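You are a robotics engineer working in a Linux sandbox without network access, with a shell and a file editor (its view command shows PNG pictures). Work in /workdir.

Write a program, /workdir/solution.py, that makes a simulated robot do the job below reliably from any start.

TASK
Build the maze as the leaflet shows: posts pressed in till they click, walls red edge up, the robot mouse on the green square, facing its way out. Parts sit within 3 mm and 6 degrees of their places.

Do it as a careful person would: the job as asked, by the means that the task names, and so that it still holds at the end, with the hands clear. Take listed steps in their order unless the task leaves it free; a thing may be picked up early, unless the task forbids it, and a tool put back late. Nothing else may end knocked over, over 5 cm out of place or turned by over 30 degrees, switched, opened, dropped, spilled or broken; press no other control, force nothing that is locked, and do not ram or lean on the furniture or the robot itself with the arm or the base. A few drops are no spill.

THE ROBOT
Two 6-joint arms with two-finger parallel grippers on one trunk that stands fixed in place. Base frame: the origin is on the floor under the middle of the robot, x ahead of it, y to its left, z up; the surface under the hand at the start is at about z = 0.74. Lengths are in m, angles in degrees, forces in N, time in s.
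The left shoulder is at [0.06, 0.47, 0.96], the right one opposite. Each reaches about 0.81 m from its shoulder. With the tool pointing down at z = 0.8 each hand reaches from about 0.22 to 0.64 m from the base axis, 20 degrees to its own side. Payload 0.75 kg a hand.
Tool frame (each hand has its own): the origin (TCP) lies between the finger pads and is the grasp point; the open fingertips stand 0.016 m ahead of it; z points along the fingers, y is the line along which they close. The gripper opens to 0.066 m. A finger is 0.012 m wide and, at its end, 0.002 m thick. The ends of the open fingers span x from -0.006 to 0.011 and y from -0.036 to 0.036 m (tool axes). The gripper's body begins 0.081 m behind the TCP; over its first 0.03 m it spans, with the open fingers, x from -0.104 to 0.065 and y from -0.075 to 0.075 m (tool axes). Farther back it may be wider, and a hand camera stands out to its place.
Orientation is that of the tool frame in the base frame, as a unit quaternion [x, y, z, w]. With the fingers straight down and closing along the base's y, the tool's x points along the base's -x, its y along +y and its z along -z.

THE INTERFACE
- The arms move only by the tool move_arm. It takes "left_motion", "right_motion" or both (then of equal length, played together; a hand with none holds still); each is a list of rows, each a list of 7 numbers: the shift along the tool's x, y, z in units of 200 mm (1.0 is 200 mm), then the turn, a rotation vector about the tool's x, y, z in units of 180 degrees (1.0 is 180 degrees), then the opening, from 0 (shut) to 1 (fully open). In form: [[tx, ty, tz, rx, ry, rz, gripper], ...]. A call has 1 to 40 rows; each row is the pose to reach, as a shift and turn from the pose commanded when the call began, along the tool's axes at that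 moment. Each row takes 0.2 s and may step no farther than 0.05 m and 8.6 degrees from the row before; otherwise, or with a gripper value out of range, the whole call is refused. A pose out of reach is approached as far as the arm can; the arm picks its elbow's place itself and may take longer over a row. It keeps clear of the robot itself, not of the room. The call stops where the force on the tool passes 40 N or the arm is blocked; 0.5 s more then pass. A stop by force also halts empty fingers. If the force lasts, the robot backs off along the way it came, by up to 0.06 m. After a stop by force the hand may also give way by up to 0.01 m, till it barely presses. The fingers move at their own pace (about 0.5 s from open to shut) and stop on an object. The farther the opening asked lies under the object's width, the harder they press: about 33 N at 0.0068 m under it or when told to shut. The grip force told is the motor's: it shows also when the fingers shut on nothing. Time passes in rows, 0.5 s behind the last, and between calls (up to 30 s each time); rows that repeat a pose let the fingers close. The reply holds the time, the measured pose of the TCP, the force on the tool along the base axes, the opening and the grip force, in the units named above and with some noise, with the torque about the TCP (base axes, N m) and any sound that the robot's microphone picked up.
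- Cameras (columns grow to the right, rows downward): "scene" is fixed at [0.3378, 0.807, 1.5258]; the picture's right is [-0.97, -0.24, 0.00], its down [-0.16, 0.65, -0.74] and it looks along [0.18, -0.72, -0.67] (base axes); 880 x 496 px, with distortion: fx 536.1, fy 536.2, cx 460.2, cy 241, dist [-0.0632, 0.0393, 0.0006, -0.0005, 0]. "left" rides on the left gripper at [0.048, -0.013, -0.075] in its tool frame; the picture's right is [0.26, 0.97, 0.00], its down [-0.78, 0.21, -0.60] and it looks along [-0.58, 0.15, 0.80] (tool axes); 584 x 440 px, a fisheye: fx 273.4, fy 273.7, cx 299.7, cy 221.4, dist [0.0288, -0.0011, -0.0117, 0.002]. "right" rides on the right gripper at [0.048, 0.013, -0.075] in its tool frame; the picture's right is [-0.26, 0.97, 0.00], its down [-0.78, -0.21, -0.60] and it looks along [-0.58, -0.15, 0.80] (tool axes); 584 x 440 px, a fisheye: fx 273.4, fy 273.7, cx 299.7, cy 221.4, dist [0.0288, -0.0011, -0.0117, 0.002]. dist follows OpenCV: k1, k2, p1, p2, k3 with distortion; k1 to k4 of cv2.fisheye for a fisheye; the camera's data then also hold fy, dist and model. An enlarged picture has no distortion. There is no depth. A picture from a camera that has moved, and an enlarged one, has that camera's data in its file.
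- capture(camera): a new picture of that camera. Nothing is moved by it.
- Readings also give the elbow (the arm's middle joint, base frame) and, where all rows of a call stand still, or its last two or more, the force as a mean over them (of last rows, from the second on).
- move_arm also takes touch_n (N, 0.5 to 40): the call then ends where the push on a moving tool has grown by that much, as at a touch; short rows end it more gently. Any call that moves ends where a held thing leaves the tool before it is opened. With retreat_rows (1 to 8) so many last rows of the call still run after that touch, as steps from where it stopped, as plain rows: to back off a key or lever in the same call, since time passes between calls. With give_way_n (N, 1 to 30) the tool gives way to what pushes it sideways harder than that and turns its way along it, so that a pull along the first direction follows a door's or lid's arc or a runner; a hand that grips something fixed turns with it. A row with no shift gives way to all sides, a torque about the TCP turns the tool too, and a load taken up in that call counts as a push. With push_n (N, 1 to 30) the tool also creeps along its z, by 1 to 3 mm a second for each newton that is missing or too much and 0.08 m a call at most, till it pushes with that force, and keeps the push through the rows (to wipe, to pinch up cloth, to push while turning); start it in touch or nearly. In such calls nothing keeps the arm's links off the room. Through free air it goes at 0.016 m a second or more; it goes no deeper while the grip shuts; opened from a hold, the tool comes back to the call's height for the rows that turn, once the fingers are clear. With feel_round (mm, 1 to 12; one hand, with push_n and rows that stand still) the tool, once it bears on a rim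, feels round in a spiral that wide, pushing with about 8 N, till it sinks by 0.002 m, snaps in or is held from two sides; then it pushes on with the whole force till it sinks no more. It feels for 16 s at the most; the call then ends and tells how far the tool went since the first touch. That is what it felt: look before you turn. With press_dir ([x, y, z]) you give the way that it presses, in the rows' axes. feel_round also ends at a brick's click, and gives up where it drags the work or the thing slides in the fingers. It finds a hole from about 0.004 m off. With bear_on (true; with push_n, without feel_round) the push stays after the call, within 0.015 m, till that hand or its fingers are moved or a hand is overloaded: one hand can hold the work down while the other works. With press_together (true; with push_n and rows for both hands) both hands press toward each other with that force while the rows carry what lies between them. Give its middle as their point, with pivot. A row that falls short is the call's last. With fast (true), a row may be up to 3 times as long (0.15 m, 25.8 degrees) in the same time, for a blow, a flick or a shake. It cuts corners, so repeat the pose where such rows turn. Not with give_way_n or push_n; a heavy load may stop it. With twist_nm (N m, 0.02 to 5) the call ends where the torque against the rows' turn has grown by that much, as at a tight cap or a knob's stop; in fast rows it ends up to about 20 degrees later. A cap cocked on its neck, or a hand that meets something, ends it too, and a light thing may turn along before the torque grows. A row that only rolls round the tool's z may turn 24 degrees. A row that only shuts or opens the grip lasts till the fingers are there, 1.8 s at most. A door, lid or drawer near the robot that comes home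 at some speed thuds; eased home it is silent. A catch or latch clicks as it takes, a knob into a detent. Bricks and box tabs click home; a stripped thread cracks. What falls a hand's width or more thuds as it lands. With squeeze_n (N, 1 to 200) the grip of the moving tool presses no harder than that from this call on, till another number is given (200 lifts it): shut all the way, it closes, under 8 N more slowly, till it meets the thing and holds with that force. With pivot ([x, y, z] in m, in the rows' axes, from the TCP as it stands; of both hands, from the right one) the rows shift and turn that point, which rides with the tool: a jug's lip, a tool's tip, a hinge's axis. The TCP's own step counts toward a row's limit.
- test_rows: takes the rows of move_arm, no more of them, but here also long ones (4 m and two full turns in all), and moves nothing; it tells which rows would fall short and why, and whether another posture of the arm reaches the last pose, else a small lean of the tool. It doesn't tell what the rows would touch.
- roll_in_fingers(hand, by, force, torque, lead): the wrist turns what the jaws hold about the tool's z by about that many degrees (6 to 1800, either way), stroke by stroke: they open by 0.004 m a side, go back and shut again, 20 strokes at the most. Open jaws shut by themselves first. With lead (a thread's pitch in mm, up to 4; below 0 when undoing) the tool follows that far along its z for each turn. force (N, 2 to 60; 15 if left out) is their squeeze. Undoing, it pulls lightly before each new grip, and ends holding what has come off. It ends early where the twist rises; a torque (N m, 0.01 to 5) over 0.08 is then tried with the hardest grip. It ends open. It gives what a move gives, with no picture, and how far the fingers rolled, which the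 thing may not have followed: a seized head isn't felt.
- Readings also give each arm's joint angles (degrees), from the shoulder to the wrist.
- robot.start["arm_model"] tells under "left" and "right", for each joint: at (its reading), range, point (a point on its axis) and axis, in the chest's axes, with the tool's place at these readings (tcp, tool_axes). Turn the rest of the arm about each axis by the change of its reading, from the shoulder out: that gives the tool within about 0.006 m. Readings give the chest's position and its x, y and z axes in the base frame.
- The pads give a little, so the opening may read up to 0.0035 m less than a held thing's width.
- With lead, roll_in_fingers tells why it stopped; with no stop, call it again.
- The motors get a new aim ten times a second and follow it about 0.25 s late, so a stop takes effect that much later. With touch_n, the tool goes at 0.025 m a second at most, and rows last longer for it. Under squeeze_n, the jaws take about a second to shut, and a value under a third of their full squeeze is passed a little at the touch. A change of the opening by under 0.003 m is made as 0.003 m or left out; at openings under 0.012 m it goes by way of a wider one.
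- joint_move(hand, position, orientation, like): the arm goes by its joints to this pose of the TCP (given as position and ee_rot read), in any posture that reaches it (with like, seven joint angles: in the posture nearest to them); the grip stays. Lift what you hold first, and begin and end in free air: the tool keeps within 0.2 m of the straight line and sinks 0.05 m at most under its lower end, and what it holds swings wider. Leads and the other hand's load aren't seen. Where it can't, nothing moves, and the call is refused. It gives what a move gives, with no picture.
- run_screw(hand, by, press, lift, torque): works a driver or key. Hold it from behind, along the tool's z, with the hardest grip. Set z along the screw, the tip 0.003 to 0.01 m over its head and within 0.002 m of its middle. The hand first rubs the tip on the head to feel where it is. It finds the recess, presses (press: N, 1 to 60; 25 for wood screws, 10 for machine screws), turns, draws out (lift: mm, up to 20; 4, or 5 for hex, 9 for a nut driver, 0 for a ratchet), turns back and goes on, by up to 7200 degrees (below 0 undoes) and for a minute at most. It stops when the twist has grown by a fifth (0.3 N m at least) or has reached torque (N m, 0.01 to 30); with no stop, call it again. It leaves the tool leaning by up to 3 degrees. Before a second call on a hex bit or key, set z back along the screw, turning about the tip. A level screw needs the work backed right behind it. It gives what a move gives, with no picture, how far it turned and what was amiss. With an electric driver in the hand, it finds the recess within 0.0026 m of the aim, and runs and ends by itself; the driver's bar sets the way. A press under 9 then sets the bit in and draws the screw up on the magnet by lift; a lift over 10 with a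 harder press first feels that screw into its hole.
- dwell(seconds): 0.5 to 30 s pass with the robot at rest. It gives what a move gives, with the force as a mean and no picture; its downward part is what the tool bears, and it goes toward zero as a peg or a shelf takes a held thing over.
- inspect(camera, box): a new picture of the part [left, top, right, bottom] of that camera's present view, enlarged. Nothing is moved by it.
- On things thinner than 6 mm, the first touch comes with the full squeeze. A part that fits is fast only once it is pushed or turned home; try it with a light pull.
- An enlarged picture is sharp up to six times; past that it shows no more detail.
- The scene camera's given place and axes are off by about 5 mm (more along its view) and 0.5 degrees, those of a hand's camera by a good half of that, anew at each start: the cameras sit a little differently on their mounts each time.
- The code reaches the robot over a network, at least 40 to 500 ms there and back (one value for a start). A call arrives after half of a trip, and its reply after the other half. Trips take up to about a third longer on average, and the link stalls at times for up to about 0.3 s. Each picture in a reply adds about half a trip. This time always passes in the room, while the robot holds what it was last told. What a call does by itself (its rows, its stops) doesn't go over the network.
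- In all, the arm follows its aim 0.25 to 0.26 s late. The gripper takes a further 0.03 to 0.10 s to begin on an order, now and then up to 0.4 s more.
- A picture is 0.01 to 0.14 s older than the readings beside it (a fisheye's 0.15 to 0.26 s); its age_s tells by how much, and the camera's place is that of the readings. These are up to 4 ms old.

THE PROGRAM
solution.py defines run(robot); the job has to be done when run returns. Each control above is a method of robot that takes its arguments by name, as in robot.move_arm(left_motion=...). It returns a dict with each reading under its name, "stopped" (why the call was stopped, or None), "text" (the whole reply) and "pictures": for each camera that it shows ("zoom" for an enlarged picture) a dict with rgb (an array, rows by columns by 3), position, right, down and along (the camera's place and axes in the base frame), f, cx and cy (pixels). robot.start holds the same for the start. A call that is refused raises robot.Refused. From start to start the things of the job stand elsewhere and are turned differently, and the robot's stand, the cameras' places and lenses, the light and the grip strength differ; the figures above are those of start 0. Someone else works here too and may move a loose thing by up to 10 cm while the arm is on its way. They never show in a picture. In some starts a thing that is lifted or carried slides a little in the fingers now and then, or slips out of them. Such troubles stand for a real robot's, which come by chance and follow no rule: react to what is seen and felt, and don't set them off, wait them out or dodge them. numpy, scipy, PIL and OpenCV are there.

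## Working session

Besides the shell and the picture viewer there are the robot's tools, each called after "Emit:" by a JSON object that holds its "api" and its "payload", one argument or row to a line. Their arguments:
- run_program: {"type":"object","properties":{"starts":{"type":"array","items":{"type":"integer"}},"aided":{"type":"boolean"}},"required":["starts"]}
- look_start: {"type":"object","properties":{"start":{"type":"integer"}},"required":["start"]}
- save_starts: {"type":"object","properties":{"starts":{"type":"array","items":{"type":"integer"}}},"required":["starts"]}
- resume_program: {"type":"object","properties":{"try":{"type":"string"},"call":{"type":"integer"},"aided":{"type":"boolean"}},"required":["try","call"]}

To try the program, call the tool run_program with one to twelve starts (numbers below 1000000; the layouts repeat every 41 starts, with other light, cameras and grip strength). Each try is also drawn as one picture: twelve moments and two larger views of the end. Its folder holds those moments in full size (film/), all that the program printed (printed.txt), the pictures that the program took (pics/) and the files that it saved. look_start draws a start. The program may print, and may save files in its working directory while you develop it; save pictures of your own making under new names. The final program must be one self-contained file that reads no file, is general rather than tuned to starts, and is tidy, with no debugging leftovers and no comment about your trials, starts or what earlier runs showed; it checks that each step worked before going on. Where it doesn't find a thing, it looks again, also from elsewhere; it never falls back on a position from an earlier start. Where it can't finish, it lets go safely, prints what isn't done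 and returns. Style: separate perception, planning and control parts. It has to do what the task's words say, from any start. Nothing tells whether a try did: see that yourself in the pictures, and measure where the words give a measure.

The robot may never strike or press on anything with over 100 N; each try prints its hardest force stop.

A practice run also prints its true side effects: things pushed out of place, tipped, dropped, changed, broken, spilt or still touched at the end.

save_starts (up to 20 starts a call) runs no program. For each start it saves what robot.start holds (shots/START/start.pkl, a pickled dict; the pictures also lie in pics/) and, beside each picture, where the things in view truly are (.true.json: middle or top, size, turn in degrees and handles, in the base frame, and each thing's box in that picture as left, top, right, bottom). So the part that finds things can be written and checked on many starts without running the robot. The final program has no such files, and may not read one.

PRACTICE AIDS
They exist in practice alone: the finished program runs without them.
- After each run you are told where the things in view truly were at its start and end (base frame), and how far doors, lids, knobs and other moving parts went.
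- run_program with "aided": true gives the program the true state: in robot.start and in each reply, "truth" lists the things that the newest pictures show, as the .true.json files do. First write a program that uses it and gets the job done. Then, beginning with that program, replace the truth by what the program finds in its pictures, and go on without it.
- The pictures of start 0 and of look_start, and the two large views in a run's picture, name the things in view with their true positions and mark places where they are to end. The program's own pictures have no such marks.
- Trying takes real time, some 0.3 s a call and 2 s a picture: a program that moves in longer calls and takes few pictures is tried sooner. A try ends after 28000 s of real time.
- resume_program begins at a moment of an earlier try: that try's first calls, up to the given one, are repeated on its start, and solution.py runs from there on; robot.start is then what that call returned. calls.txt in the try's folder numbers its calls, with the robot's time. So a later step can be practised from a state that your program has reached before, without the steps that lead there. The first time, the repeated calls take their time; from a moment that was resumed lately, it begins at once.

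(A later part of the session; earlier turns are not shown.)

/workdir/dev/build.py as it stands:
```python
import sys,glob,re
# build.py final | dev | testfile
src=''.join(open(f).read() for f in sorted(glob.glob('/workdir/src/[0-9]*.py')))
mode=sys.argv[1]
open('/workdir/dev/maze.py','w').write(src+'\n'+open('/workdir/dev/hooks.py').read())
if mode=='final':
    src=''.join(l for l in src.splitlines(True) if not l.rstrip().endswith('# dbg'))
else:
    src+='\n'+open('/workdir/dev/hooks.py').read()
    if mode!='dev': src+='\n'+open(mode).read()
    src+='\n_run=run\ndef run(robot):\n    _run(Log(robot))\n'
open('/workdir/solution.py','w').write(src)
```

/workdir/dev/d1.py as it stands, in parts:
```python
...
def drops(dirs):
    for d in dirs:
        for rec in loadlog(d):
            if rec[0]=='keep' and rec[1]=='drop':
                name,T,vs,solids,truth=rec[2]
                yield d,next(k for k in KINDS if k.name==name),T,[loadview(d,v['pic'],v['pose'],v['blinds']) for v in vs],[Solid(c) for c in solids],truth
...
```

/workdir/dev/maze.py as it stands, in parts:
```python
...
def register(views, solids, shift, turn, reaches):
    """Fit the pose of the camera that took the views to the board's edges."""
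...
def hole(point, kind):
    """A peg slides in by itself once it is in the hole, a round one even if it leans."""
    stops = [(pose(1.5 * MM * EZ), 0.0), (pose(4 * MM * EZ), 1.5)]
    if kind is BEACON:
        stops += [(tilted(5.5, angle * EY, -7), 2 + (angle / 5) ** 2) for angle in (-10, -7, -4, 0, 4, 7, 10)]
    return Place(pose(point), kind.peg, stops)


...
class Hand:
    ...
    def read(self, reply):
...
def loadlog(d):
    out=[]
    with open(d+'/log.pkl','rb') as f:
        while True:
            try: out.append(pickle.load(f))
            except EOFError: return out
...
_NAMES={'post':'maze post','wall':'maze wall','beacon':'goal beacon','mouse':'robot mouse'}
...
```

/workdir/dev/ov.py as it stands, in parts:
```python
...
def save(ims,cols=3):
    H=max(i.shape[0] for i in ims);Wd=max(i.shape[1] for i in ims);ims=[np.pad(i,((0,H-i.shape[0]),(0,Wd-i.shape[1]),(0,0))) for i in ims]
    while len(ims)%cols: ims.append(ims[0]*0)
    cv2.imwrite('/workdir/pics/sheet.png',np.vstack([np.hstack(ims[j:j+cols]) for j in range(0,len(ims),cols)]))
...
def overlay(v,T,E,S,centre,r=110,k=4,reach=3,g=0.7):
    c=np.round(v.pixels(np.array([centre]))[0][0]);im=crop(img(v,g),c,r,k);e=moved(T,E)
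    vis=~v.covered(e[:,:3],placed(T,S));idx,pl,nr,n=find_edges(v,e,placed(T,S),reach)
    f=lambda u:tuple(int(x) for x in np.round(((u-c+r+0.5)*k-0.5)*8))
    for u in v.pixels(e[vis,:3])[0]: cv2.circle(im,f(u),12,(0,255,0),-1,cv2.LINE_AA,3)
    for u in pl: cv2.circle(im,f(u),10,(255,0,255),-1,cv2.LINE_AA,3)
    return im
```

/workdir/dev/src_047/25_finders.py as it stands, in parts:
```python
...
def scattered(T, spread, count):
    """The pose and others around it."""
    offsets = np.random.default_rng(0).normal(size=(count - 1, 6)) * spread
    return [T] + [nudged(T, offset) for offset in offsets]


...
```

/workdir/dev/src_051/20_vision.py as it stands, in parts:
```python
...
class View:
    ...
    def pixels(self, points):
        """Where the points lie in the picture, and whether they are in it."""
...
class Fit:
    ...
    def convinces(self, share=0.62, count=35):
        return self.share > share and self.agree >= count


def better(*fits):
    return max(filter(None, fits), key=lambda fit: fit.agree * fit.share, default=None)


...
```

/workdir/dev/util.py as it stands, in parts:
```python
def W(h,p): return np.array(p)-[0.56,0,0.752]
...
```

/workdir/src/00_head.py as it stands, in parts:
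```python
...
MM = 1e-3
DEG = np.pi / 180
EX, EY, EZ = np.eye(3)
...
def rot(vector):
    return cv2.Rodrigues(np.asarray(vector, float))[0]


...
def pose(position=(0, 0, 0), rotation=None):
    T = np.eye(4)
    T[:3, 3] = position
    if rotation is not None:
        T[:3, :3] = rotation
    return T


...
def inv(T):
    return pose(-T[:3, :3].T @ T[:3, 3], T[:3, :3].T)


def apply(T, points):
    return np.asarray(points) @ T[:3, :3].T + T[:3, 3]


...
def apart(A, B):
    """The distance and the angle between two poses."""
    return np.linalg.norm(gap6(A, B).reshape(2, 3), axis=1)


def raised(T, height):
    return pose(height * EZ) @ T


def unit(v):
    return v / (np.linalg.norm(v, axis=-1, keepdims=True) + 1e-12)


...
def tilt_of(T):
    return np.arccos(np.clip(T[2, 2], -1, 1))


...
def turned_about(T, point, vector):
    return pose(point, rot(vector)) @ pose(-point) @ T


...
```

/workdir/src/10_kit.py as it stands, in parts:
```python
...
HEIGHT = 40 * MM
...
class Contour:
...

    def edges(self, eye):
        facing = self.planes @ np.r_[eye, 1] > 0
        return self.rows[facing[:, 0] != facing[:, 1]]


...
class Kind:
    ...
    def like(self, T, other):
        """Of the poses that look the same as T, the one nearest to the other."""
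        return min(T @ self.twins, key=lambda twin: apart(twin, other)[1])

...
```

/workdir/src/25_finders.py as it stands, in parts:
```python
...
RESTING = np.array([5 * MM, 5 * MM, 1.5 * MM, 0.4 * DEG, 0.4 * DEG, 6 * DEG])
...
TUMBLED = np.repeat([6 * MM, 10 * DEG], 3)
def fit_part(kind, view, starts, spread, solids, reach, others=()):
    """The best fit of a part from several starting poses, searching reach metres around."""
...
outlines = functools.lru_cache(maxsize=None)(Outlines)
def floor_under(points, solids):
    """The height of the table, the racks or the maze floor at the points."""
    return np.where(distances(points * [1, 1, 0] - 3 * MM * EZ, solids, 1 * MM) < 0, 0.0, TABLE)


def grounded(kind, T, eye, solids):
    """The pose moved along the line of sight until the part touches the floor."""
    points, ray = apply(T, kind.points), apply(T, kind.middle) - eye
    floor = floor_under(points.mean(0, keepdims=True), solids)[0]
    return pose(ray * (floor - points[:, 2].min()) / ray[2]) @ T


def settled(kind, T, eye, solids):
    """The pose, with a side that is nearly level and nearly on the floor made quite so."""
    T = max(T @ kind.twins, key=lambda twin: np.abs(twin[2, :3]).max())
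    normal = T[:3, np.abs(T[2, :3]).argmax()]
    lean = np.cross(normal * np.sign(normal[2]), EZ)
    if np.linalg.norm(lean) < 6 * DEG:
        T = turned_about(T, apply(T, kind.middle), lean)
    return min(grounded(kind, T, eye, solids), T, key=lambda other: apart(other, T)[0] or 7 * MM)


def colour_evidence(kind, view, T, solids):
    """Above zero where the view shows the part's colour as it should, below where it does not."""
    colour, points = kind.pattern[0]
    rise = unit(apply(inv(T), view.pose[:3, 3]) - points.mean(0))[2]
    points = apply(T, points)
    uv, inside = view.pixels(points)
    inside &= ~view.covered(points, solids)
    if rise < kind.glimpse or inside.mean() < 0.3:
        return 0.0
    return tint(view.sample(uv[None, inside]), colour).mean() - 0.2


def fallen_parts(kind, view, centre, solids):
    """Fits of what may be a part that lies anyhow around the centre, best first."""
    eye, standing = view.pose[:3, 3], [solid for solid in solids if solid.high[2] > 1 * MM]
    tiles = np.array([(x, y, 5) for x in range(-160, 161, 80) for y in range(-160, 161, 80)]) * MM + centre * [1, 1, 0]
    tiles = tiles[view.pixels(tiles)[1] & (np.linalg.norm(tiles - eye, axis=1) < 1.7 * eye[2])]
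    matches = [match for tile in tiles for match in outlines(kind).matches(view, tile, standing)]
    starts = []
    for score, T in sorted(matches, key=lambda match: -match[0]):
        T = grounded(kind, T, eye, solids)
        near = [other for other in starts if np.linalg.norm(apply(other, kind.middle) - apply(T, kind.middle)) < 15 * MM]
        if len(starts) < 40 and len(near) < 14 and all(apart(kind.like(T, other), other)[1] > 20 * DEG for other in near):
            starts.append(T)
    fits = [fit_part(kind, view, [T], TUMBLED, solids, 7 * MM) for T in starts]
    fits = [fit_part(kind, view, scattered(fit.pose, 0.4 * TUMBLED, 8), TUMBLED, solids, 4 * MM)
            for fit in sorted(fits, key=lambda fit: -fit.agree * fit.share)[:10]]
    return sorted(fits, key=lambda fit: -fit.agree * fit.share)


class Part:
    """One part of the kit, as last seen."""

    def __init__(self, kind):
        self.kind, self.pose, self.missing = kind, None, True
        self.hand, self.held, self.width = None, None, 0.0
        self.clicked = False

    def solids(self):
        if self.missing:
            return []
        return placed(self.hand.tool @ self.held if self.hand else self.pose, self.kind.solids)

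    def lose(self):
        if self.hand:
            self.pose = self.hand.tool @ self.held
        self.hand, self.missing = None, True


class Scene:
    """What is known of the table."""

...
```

```bash
cd /workdir; ls runs | sed -n '/^04[5-9]/p;/^05/p' | tr '\n' ' '; echo; grep -l "left the tool" runs/*/trace.txt; for f in runs/05[0-4]*/trace.txt; do echo $f $(grep -c CHECKPOINT $f) $(grep -c TROUBLE $f) $(tail -1 $(dirname $f)/printed.txt | cut -c1-80); done; cat dev/d1.py dev/d2.py; cat dev/e17.py
```

```text
045_start0 046_start0 047_start1 047_start2 047_start3 047_start4 047_start5 047_start6 050_start13 050_start2 050_start44 050_start45 050_start47 050_start48 050_start5 050_start56 050_start60 050_start87 050_start89 050_start96 051_start10 051_start11 051_start12 051_start2 051_start5 051_start7 051_start8 051_start9 052_start11 053_start11 053_start13 053_start3 053_start5 054_start1 054_start14 054_start16 054_start5 055_start14 056_start16 
runs/051_start2/trace.txt
runs/051_start7/trace.txt
runs/055_start14/trace.txt
runs/056_start16/trace.txt
runs/050_start13/trace.txt 1 0
runs/050_start2/trace.txt 1 0
runs/050_start44/trace.txt 1 0
runs/050_start45/trace.txt 1 0
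runs/050_start47/trace.txt 1 0
runs/050_start48/trace.txt 1 0
runs/050_start5/trace.txt 1 0
runs/050_start56/trace.txt 1 0
runs/050_start60/trace.txt 1 0
runs/050_start87/trace.txt 1 0
runs/050_start89/trace.txt 1 0
runs/050_start96/trace.txt 1 0
runs/051_start10/trace.txt 34 1 The maze is built.
runs/051_start11/trace.txt 32 2 Not done: beacon on the gold square, mouse on the green square
runs/051_start12/trace.txt 38 2 The maze is built.
runs/051_start2/trace.txt 23 1 Not done: wall from (2, 2) to (2, 3), wall from (2, 2) to (3, 2), wall from (3,
runs/051_start5/trace.txt 35 2 Not done: post at (3, 2)
runs/051_start7/trace.txt 6 1 Not done: post at (2, 2), post at (3, 1), post at (1, 2), post at (2, 1), post a
runs/051_start8/trace.txt 34 0 The maze is built.
runs/051_start9/trace.txt 20 13 Not done: post at (3, 1), post at (1, 2), post at (2, 1), post at (1, 1), wall f
runs/052_start11/trace.txt 0 0 10 69.0 [10.04 67.39 29.62 -0.52 29.15 0.36] [-38.3 -7. 8.1] 0.866
runs/053_start11/trace.txt 0 0 left 10 64.4/4 66.0/3 67.9/2 70.4/3; left 45 65.2/3 67.2/3 69.1/2 70.3/2; right
runs/053_start13/trace.txt 0 0 left 10 64.7/2 66.3/3 68.6/3 69.8/4; left 45 65.1/3 66.7/2 68.7/4 70.2/2; right
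runs/053_start3/trace.txt 0 0 left 10 64.1/2 66.4/3 68.6/2 70.5/4; left 45 64.4/3 66.8/4 68.6/4 69.8/3; right
runs/053_start5/trace.txt 0 0 left 10 64.7/2 67.2/2 69.0/3 70.3/3; left 45 64.9/3 66.7/2 68.4/2 70.2/4; right
runs/054_start1/trace.txt 0 0 AttributeError: Can't get local object 'run.<locals>.<lambda>'
runs/054_start14/trace.txt 0 0 AttributeError: Can't get local object 'run.<locals>.<lambda>'
runs/054_start16/trace.txt 0 0 AttributeError: Can't get local object 'run.<locals>.<lambda>'
runs/054_start5/trace.txt 0 0 AttributeError: Can't get local object 'run.<locals>.<lambda>'
exec(open('/workdir/dev/ov.py').read())
def drops(dirs):
    for d in dirs:
        for rec in loadlog(d):
            if rec[0]=='keep' and rec[1]=='drop':
                name,T,vs,solids,truth=rec[2]
                yield d,next(k for k in KINDS if k.name==name),T,[loadview(d,v['pic'],v['pose'],v['blinds']) for v in vs],[Solid(c) for c in solids],truth
if __name__=='__main__':
    ims=[]
    for d,kind,T,vs,S,truth in drops(sys.argv[1:]):
        print(kind.name,T[:3,3]/MM,len(vs),[(np.round(W(0,t['centre'])/MM),t['tilt']) for t in truth if t['tilt']>5])
        if vs: ims.append(cv2.resize(img(vs[0],0.9),(400,400),interpolation=cv2.INTER_AREA))
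    save(ims,4)
exec(open('/workdir/dev/d1.py').read().split("if __name__")[0])
import time
ims=[]
for d,kind,T,vs,S,truth in drops(sys.argv[1:]):
  for v in vs[:1]:
    t0=time.time();fits=fallen_parts(kind,v,T[:3,3],S);line='';done=[]
    for f in fits:
        m=apply(f.pose,kind.middle)
        if any(np.linalg.norm(m-o)<0.015 for o in done): continue
        done.append(m);P=settled(kind,f.pose,v.pose[:3,3],S)
        t=min(truth,key=lambda t:np.linalg.norm(W(0,t['centre'])-m)) if truth else None
        e=(W(0,t['centre'])-apply(P,kind.middle))/MM if t else np.full(3,99)
        line+=f" | {f.agree}/{f.seen} c{colour_evidence(kind,v,f.pose,S):.2f} "+(f"e{np.round(e)} tilt {tilt_of(P)/DEG:.0f}/{t['tilt']}" if np.linalg.norm(e)<20 else 'FALSE')
    print(kind.name,f'{time.time()-t0:.0f}s',line[:230],flush=True)
    if fits: f=fits[0];ims.append(overlay(v,f.pose,kind.edges(apply(inv(f.pose),v.pose[:3,3])),kind.solids,apply(f.pose,kind.middle),r=130,k=1,g=0.9))
save(ims,6)
def run(robot):
    b=Builder(robot);b.prepare();b.survey();Builder.survey=lambda s:None
    rng=np.random.default_rng(int(abs(robot.start['left_position'][0])*1e4))
    posts=rng.random()<0.0
    for n,step in enumerate(b.steps):
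        drop=(n in DROPS)
        try:
            if not drop:
                if n in BUILD: b.install(step)
                continue
            b.fetch(step);_S['slip']=rng.uniform(0.15,0.95)
            try: b.carry(step)
            except Trouble as t: trace('TROUBLE',t)
            b.recover();part=step.part
            if not part.missing: continue
            point=np.r_[part.pose[:2,3],0];vs=[]
            for hd in(None,1.2,-1.2):
                h=b.look_at(point,0.26,hd)
                if h:
                    v=h.picture(point);vs.append(vdump(v))
                    if len(vs)==1: T=[t for t in robot.truth if t['name']==_NAMES[part.kind.name]]
            keep('drop',(part.kind.name,part.pose,vs,[s.corners for s in b.scene.solids()],T))
        except (Trouble,Hopeless) as t:
            trace('FAILED',t);b.recover();b.let_go()
```

```bash
cd /workdir; cp -r src dev/src_056; python3 - <<'E'
import re
p='src/25_finders.py';s=open(p).read()
a=s.index('def settled(');b=s.index('def colour_evidence')
s=s[:a]+'''def levelled(kind, T, limit):
    """The pose with its most level side made quite level, if that takes less than the limit."""
    normal = max((T @ kind.twins)[:, :3, :3].transpose(0, 2, 1).reshape(-1, 3), key=lambda axis: abs(axis[2]))
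    lean = np.cross(normal * np.sign(normal[2]), EZ)
    angle = np.arcsin(np.linalg.norm(lean))
    return turned_about(T, apply(T, kind.middle), unit(lean) * angle * (angle < limit))


def settled(kind, T, solids):
    """The pose, made quite level and set on the floor where it is nearly so."""
    T = levelled(kind, T, 5 * DEG)
    points = apply(T, kind.points)
    if kind.pegged and tilt_of(T) < 1 * DEG:
        return T
    drop = points[:, 2].min() - floor_under(points, solids).max()
    return raised(T, -drop * (drop < 2.5 * MM and drop > -4 * MM))


'''+s[b:]
a=s.index('def fallen_parts(');b=s.index('class Part:')
s=s[:a]+'''def fallen_parts(kind, view, centre, solids):
    """Fits of what may be a part that lies anyhow around the centre."""
    eye, standing = view.pose[:3, 3], [solid for solid in solids if solid.high[2] > 1 * MM]
    offsets = range(-160, 161, 80)
    tiles = np.array([(x, y, 5) for x in offsets for y in offsets]) * MM + centre * [1, 1, 0]
    tiles = tiles[view.pixels(tiles)[1] & (np.linalg.norm(tiles - eye, axis=1) < 1.7 * eye[2])]
    matches = [match for tile in tiles for match in outlines(kind).matches(view, tile, standing)]
    starts = []
    for _, T in sorted(matches, key=lambda match: -match[0]):
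        T = grounded(kind, T, eye, solids)
        near = [other for other in starts if kind.between(T, other) < 15 * MM]
        fresh = all(apart(kind.like(T, other), other)[1] > 20 * DEG for other in near)
        if fresh and len(starts) < 40 and len(near) < 14:
            starts.append(T)
    starts += [grounded(kind, levelled(kind, T, 35 * DEG), eye, solids) for T in starts]
    fits = ranked(fit_part(kind, view, [T], TUMBLED, solids, 7 * MM) for T in starts)[:14]
    return [fit_part(kind, view, scattered(fit.pose, 0.4 * TUMBLED, 8), TUMBLED, solids, 4 * MM) for fit in fits]


def pin_down(kind, views, T, solids):
    """The fit of a part near T to views from several sides, and how sure it is which end is up."""
    def fitted(starts, reach):
        return fit_part(kind, views[-1], starts, TUMBLED, solids, reach, views[:-1])

    eye = views[0].pose[:3, 3]
    ray = unit(apply(T, kind.middle) - eye)
    guesses = [T, grounded(kind, levelled(kind, T, 45 * DEG), eye, solids)]
    fit = fitted([pose(shift * MM * ray) @ guess for shift in (0, -6, 6, -12, 12, -20) for guess in guesses], 7 * MM)
    if not fit.convinces(0.75):
        starts = [grounded(kind, start, eye, solids) for _, start in
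                  outlines(kind).matches(views[-1], apply(T, kind.middle), [])]
        fit = better(fit, fitted(scattered(fit.pose, TUMBLED, 30), 7 * MM))
    ends = [fit.pose, fit.pose @ pose(HEIGHT * EZ, rot(np.pi * EX))]
    fits = [fitted(scattered(end, 0.3 * TUMBLED, 8), 3 * MM) for end in ends]
    scores = [fit.share + sum(colour_evidence(kind, view, fit.pose, solids) for view in views) for fit in fits]
    return fits[np.argmax(scores)], np.ptp(scores)


'''+s[b:]
s=s.replace('''        starts = [grounded(kind, start, eye, solids) for _, start in
                  outlines(kind).matches(views[-1], apply(T, kind.middle), [])]
''','')
open(p,'w').write(s)
p='src/20_vision.py';s=open(p).read()
s=s.replace('''def better(*fits):
    return max(filter(None, fits), key=lambda fit: fit.agree * fit.share, default=None)
''','''def ranked(fits):
    return sorted(filter(None, fits), key=lambda fit: -fit.agree * fit.share)


def better(*fits):
    return next(iter(ranked(fits)), None)
''')
open(p,'w').write(s)
p='src/10_kit.py';s=open(p).read()
s=s.replace('''    def edges(self, eye):
        """The edges as seen''','''    def between(self, A, B):
        """The distance between the middles of two such parts."""
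        return np.linalg.norm(apply(A, self.middle) - apply(B, self.middle))

    def edges(self, eye):
        """The edges as seen''')
open(p,'w').write(s)
E
python3 dev/build.py dev; cat dev/ov.py | head -30
cat > dev/d3.py <<'E'
exec(open('/workdir/dev/d1.py').read().split("if __name__")[0])
import time
ims=[]
for d,kind,T,vs,S,truth in drops(sys.argv[1:]):
    if len(vs)<2: continue
    t0=time.time();v=vs[0];fits=ranked(fallen_parts(kind,v,T[:3,3],S));done=[];print(kind.name,f'{time.time()-t0:.0f}s',len(vs))
    for f in fits:
        if any(kind.between(f.pose,o)<0.015 for o in done) or not f.convinces(0.55,30): continue
        done.append(f.pose);t0=time.time()
        g,sure=pin_down(kind,vs[:2],f.pose,S);P=settled(kind,g.pose,S);m=apply(P,kind.middle)
        t=min(truth,key=lambda t:np.linalg.norm(W(0,t['centre'])-m)) if truth else None
        e=(W(0,t['centre'])-m)/MM if t else np.full(3,99)
        print(f"   {f.agree}/{f.seen} c{colour_evidence(kind,v,f.pose,S):.2f} -> {g.agree}/{g.seen}={g.share:.2f} sure {sure:.2f} c{sum(colour_evidence(kind,w,g.pose,S) for w in vs[:2]):.2f} at {np.round(m/MM)} "+(f"e{np.round(e,1)} tilt {tilt_of(P)/DEG:.0f}/{t['tilt']}" if np.linalg.norm(e)<20 else 'FALSE'),f'{time.time()-t0:.0f}s',flush=True)
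        if len(done)==1: ims.append(overlay(vs[1],P,kind.edges(apply(inv(P),vs[1].pose[:3,3])),kind.solids,m,r=130,k=1,g=0.9))
        if len(done)==2: break
save(ims,6)
E
python3 dev/d3.py runs/055_start14 runs/056_start16
```

```text
import sys;sys.path.insert(0,'/workdir/dev')
from maze import *
import glob
def rundir(n): return sorted(glob.glob(f'/workdir/runs/{int(n):03d}_*'))[0]
def views_of(d,hands):
    "all hand views with calibrated pose"
    lg=loadlog(d);pf=picfiles(d);out=[];last=None
    n=sum(1 for x in lg if x[0] in('capture','inspect'));off=len(pf)-1-n;k=0
    for name,kw,r in lg:
        if name in('capture','inspect'):
            k+=1;v=loadview(d,k+off);v.cam=kw['camera'];v.last=last
            if v.cam in hands:
                h=hands[v.cam];q=np.radians(last[f'{v.cam}_joint angles'])[JOINTS]
                q=h.chain.angles(v.told@inv(h.model.told_mount),q,0.03*DEG);v.pose=h.model.camera(q);v.tool=h.model.tool(q);v.q=q
            out.append(v)
        elif name!='keep' and 'left_position' in r: last=r
    return out
def poly(im,v,pts,col=(0,255,0),closed=True):
    uv=v.pixels(np.array(pts))[0];cv2.polylines(im,[np.round(uv*8).astype(np.int32)],closed,col,1,cv2.LINE_AA,3)
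def img(v,g=0.7): return np.clip(255*(v.image/255)**g,0,255).astype(np.uint8)[:,:,::-1].copy()
def dots(im,v,pts,col=(0,255,0)):
    for u in v.pixels(np.array(pts))[0]: cv2.circle(im,tuple(int(x) for x in np.round(u*8)),8,col,-1,cv2.LINE_AA,3)
def save(ims,cols=3):
    H=max(i.shape[0] for i in ims);Wd=max(i.shape[1] for i in ims);ims=[np.pad(i,((0,H-i.shape[0]),(0,Wd-i.shape[1]),(0,0))) for i in ims]
    while len(ims)%cols: ims.append(ims[0]*0)
    cv2.imwrite('/workdir/pics/sheet.png',np.vstack([np.hstack(ims[j:j+cols]) for j in range(0,len(ims),cols)]))
exec(open('/workdir/dev/util.py').read())
def crop(im,c,r,k): c=np.round(c).astype(int);p=np.pad(im,((r,r),(r,r),(0,0)));return cv2.resize(p[c[1]:c[1]+2*r,c[0]:c[0]+2*r],None,fx=k,fy=k,interpolation=cv2.INTER_CUBIC)
def overlay(v,T,E,S,centre,r=110,k=4,reach=3,g=0.7):
    c=np.round(v.pixels(np.array([centre]))[0][0]);im=crop(img(v,g),c,r,k);e=moved(T,E)
post 5s 3
   137/156 c0.00 -> 241/292=0.83 sure 0.09 c0.00 at [ 2. 60.  5.] e[-2.3 -0.7  2.4] tilt 111/90 1s
   128/189 c0.00 -> 296/405=0.73 sure 0.05 c0.08 at [-0. 58.  7.] e[0.4 1.4 0. ] tilt 90/90 1s
post 4s 3
   164/203 c0.00 -> 323/397=0.81 sure 0.42 c0.26 at [11.  1.  7.] e[ 1.1 -0.6 -0. ] tilt 90/90 1s
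   145/176 c0.00 -> 280/383=0.73 sure 0.32 c0.00 at [ 0. 59.  7.] e[-0.4  0.1  0. ] tilt 90/90 1s
post 4s 3
   183/205 c0.00 -> 369/398=0.93 sure 0.48 c0.32 at [11.  0.  7.] e[ 0.8 -0.1 -0. ] tilt 90/90 0s
   164/189 c0.00 -> 335/381=0.88 sure 0.41 c0.00 at [ 0. 58.  7.] e[-0.1  0.8  0. ] tilt 90/90 0s
post 4s 3
   178/202 c0.29 -> 240/327=0.73 sure 0.47 c0.34 at [14. -1.  7.] e[-1.5  1.4  0. ] tilt 90/90 1s
   172/194 c0.07 -> 270/330=0.82 sure 0.22 c0.12 at [28. 80.  7.] e[-1.   0.5  0. ] tilt 90/90 1s
post 5s 3
   166/203 c0.00 -> 331/398=0.83 sure 0.47 c0.30 at [11.  0.  7.] e[ 1.1 -0.1  0. ] tilt 90/90 1s
   142/155 c0.00 -> 310/393=0.79 sure 0.65 c0.00 at [ 21. 149.   7.] e[ 0.2  0.2 -0. ] tilt 90/90 1s
post 4s 3
   171/192 c0.00 -> 318/395=0.81 sure 0.46 c0.00 at [ 21. 149.  11.] e[-0.1  0.4 -4.4] tilt 90/90 1s
wall 5s 3
   56/88 c0.00 -> 76/176=0.43 sure 0.06 c0.00 at [ 13. 162.  62.] FALSE 1s
   56/93 c0.00 -> 52/143=0.36 sure 0.14 c0.00 at [14. 80. 26.] FALSE 1s
wall 4s 3
   86/90 c0.00 -> 147/149=0.99 sure 1.25 c1.25 at [ 76. -50.   6.] FALSE 0s
   75/95 c0.60 -> 147/149=0.99 sure 1.25 c1.25 at [ 76. -50.   6.] FALSE 0s
wall 4s 3
   82/90 c0.00 -> 111/128=0.87 sure 0.52 c0.00 at [ -89. -116.   20.] FALSE 0sTraceback (most recent call last):
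  File "/workdir/dev/d3.py", line 14, in <module>
    if len(done)==1: ims.append(overlay(vs[1],P,kind.edges(apply(inv(P),vs[1].pose[:3,3])),kind.solids,m,r=130,k=1,g=0.9))
                                ~~~~~~~^^^^^^^^^^^^^^^^^^^^^^^^^^^^^^^^^^^^^^^^^^^^^^^^^^^^^^^^^^^^^^^^^^^^^^^^^^^^^^^^^^
  File "<string>", line 30, in overlay
  File "<string>", line 28, in crop
cv2.error: OpenCV(4.12.0) /io/opencv/modules/imgproc/src/resize.cpp:4208: error: (-215:Assertion failed) !ssize.empty() in function 'resize'
```

```bash
cd /workdir; python3 - <<'E'
p='src/25_finders.py';s=open(p).read()
a=s.index('def grounded(');b=s.index('def colour_evidence')
s=s[:a]+'''def grounded(kind, T, eye, solids):
    """The pose moved along the line of sight until the part touches the floor or sits in a hole."""
    points, ray = apply(T, kind.points), apply(T, kind.middle) - eye
    height = points[:, 2].min() - floor_under(points.mean(0, keepdims=True), solids)[0]
    if kind.pegged and tilt_of(T) < 10 * DEG:
        height = T[2, 3]
    return pose(-ray * height / ray[2]) @ T


def levelled(kind, T):
    """The pose with its most level side made quite level."""
    normal = max((T @ kind.twins)[:, :3, :3].transpose(0, 2, 1).reshape(-1, 3), key=lambda axis: abs(axis[2]))
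    lean = np.cross(normal * np.sign(normal[2]), EZ)
    return turned_about(T, apply(T, kind.middle), unit(lean) * np.arcsin(np.linalg.norm(lean)))


'''+s[b:]
s=s.replace("levelled(kind, T, 35 * DEG)","levelled(kind, T)")
a=s.index('def pin_down(');b=s.index('class Part:')
s=s[:a]+'''def pin_down(kind, views, T, solids):
    """The fit of a part near T to views from several sides, and how sure it is which end is up."""
    def fitted(starts, spread):
        fit = fit_part(kind, views[-1], starts, spread, solids, 7 * MM, views[:-1])
        return fit_part(kind, views[-1], scattered(fit.pose, 0.3 * spread, 8), spread, solids, 3 * MM, views[:-1])

    def either_end(T):
        flat = grounded(kind, levelled(kind, T), eye, solids)
        resting = fitted(scattered(flat, RESTING * [0.6, 0.6, 0, 0, 0, 1], 8), RESTING * [1, 1, 0.3, 1, 1, 1])
        leaning = fitted([T], TUMBLED)
        return resting if resting.agree * resting.share > 0.8 * leaning.agree * leaning.share else leaning

    eye = views[0].pose[:3, 3]
    ray = unit(apply(T, kind.middle) - eye)
    guesses = [T, grounded(kind, levelled(kind, T), eye, solids)]
    fit = fitted([pose(shift * MM * ray) @ guess for shift in (0, -6, 6, -12, 12, -20) for guess in guesses], TUMBLED)
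    if not fit.convinces(0.75):
        fit = better(fit, fitted(scattered(fit.pose, TUMBLED, 30), TUMBLED))
    fits = [either_end(fit.pose), either_end(fit.pose @ pose(HEIGHT * EZ, rot(np.pi * EX)))]
    scores = [fit.share + sum(colour_evidence(kind, view, fit.pose, solids) for view in views) for fit in fits]
    return fits[np.argmax(scores)], np.ptp(scores)


'''+s[b:]
open(p,'w').write(s)
E
python3 dev/build.py dev
cat > dev/d3.py <<'E'
exec(open('/workdir/dev/d1.py').read().split("if __name__")[0])
import time
ims=[];ALL={d:[t for r in loadlog(d) if r[0]!='keep' for t in r[2].get('truth',[])] for d in sys.argv[1:]}
for d,kind,T,vs,S,truth in drops(sys.argv[1:]):
    if len(vs)<2: continue
    truth=[t for t in ALL[d] if t['name']==_NAMES[kind.name]] if '_NAMES' in dir() else [t for t in ALL[d] if t['name'].endswith(kind.name)]
    for v in vs:
        f=register([v],S,1.5*MM,0.4*DEG,(8,5,3))
        if f.convinces(0.5,40): v.pose=f.pose
    t0=time.time();v=vs[0];fits=ranked(fallen_parts(kind,v,T[:3,3],S));done=[];print(kind.name,f'{time.time()-t0:.0f}s',len(vs))
    for f in fits:
        if any(kind.between(f.pose,o)<0.025 for o in done) or not f.convinces(0.55,30): continue
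        done.append(f.pose);t0=time.time()
        g,sure=pin_down(kind,vs[:2],f.pose,S);P=g.pose;m=apply(P,kind.middle)
        t=min(truth,key=lambda t:np.linalg.norm(W(0,t['centre'])-m)) if truth else None
        e=(W(0,t['centre'])-m)/MM if t else np.full(3,99)
        print(f"   {f.agree}/{f.seen} c{colour_evidence(kind,v,f.pose,S):.2f} -> {g.agree}/{g.seen}={g.share:.2f} sure {sure:.2f} c{sum(colour_evidence(kind,w,g.pose,S) for w in vs[:2]):.2f} at {np.round(m/MM)} "+(f"e{np.round(e,1)} tilt {tilt_of(P)/DEG:.0f}/{t['tilt']}" if np.linalg.norm(e)<20 else 'FALSE'),flush=True)
        if len(done)==1:
            try: ims.append(overlay(vs[1],P,kind.edges(apply(inv(P),vs[1].pose[:3,3])),kind.solids,m,r=130,k=1,g=0.9))
            except cv2.error: pass
        if len(done)==2: break
save(ims,6)
E
python3 dev/d3.py runs/055_start14 runs/056_start16
```

```text
post 5s 3
   138/157 c0.00 -> 295/405=0.73 sure 0.12 c0.08 at [ 0. 59.  7.] e[-0.4  0.4 -0.1] tilt 90/90
post 5s 3
   167/203 c0.00 -> 340/397=0.86 sure 0.42 c0.26 at [12. -0.  7.] e[ 0.4  0.  -0. ] tilt 90/90
   133/153 c0.00 -> 312/382=0.82 sure 0.38 c0.00 at [ 1. 58.  7.] e[-0.6  0.8  0.1] tilt 90/90
post 4s 3
   183/205 c0.00 -> 370/398=0.93 sure 0.49 c0.32 at [11.  0.  7.] e[ 0.6 -0.1 -0.1] tilt 91/90
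   162/189 c0.00 -> 333/383=0.87 sure 0.41 c0.00 at [ 0. 58.  7.] e[-0.5  0.7 -0. ] tilt 90/90
post 4s 3
   178/202 c0.29 -> 350/402=0.87 sure 0.83 c0.60 at [11.  0.  8.] e[ 0.7 -0.1 -0.6] tilt 90/90
   172/194 c0.07 -> 340/388=0.88 sure 0.24 c0.12 at [26. 80.  8.] e[ 0.7  0.2 -0.8] tilt 90/90
post 5s 3
   166/203 c0.00 -> 331/398=0.83 sure 0.50 c0.30 at [11. -0.  7.] e[ 0.5  0.  -0.1] tilt 90/90
   141/155 c0.00 -> 304/392=0.78 sure 0.63 c0.00 at [ 21. 149.   7.] e[-0.2 -0.3 -0. ] tilt 90/90
post 4s 3
   169/192 c0.00 -> 310/395=0.78 sure 0.36 c0.00 at [ 21. 149.   7.] e[-0.1 -0.4 -0.4] tilt 90/90
wall 5s 3
   64/78 c0.00 -> 67/169=0.40 sure 0.28 c0.00 at [ 10. 108.  61.] FALSE
   54/79 c0.00 -> 67/149=0.45 sure 0.08 c0.00 at [ 11. 163.  67.] FALSE
wall 5s 3
   69/70 c0.00 -> 161/163=0.99 sure 1.17 c1.17 at [ 76. -51.   6.] e[ 0.  -0.3  0.3] tilt 90/90
   54/72 c0.00 -> 91/144=0.63 sure 0.15 c0.00 at [  23. -231.   72.] FALSE
wall 4s 3
   82/90 c0.00 -> 109/128=0.85 sure 0.55 c0.00 at [ -88. -117.   20.] FALSE
   87/102 c0.00 -> 97/131=0.74 sure 0.08 c0.00 at [-104.  -88.   55.] FALSE
beacon 6s 3
   124/140 c0.45 -> 131/140=0.94 sure 0.49 c0.44 at [105. 146.  12.] FALSE
   116/196 c-0.16 -> 150/401=0.37 sure 0.04 c-0.32 at [ 4.  3. 13.] FALSE
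mouse 8s 3
wall 6s 3
   60/80 c0.00 -> 112/128=0.88 sure 0.05 c0.00 at [ -37. -133.    5.] e[0.6 0.  0.6] tilt 90/90
wall 5s 3
   80/80 c0.00 -> 129/136=0.95 sure 0.38 c0.00 at [ -36. -133.    5.] e[0.3 0.3 0.6] tilt 90/90
wall 5s 3
   79/86 c0.00 -> 161/166=0.97 sure 0.14 c0.00 at [  44. -127.    6.] e[-0.3 -0.9  1.9] tilt 90/90
   70/78 c0.00 -> 120/125=0.96 sure 0.16 c0.00 at [ -38. -133.    5.] e[0.4 0.3 0.6] tilt 90/90
wall 5s 3
   96/100 c0.00 -> 127/146=0.87 sure 0.19 c0.00 at [ -39. -133.    6.] e[-0.2  0.1  0.3] tilt 90/90
beacon 6s 3
   189/205 c0.44 -> 366/406=0.90 sure 0.33 c0.93 at [-195.   21.   -0.] e[-0.1  0.1  0.5] tilt 91/90
mouse 7s 3
   90/140 c0.00 -> 161/258=0.62 sure 0.83 c0.00 at [-87. 115.  19.] e[-0.5  0.3  0.4] tilt 156/158
   75/128 c0.00 -> 131/230=0.57 sure 0.81 c0.00 at [-110.  125.   20.] FALSE
```

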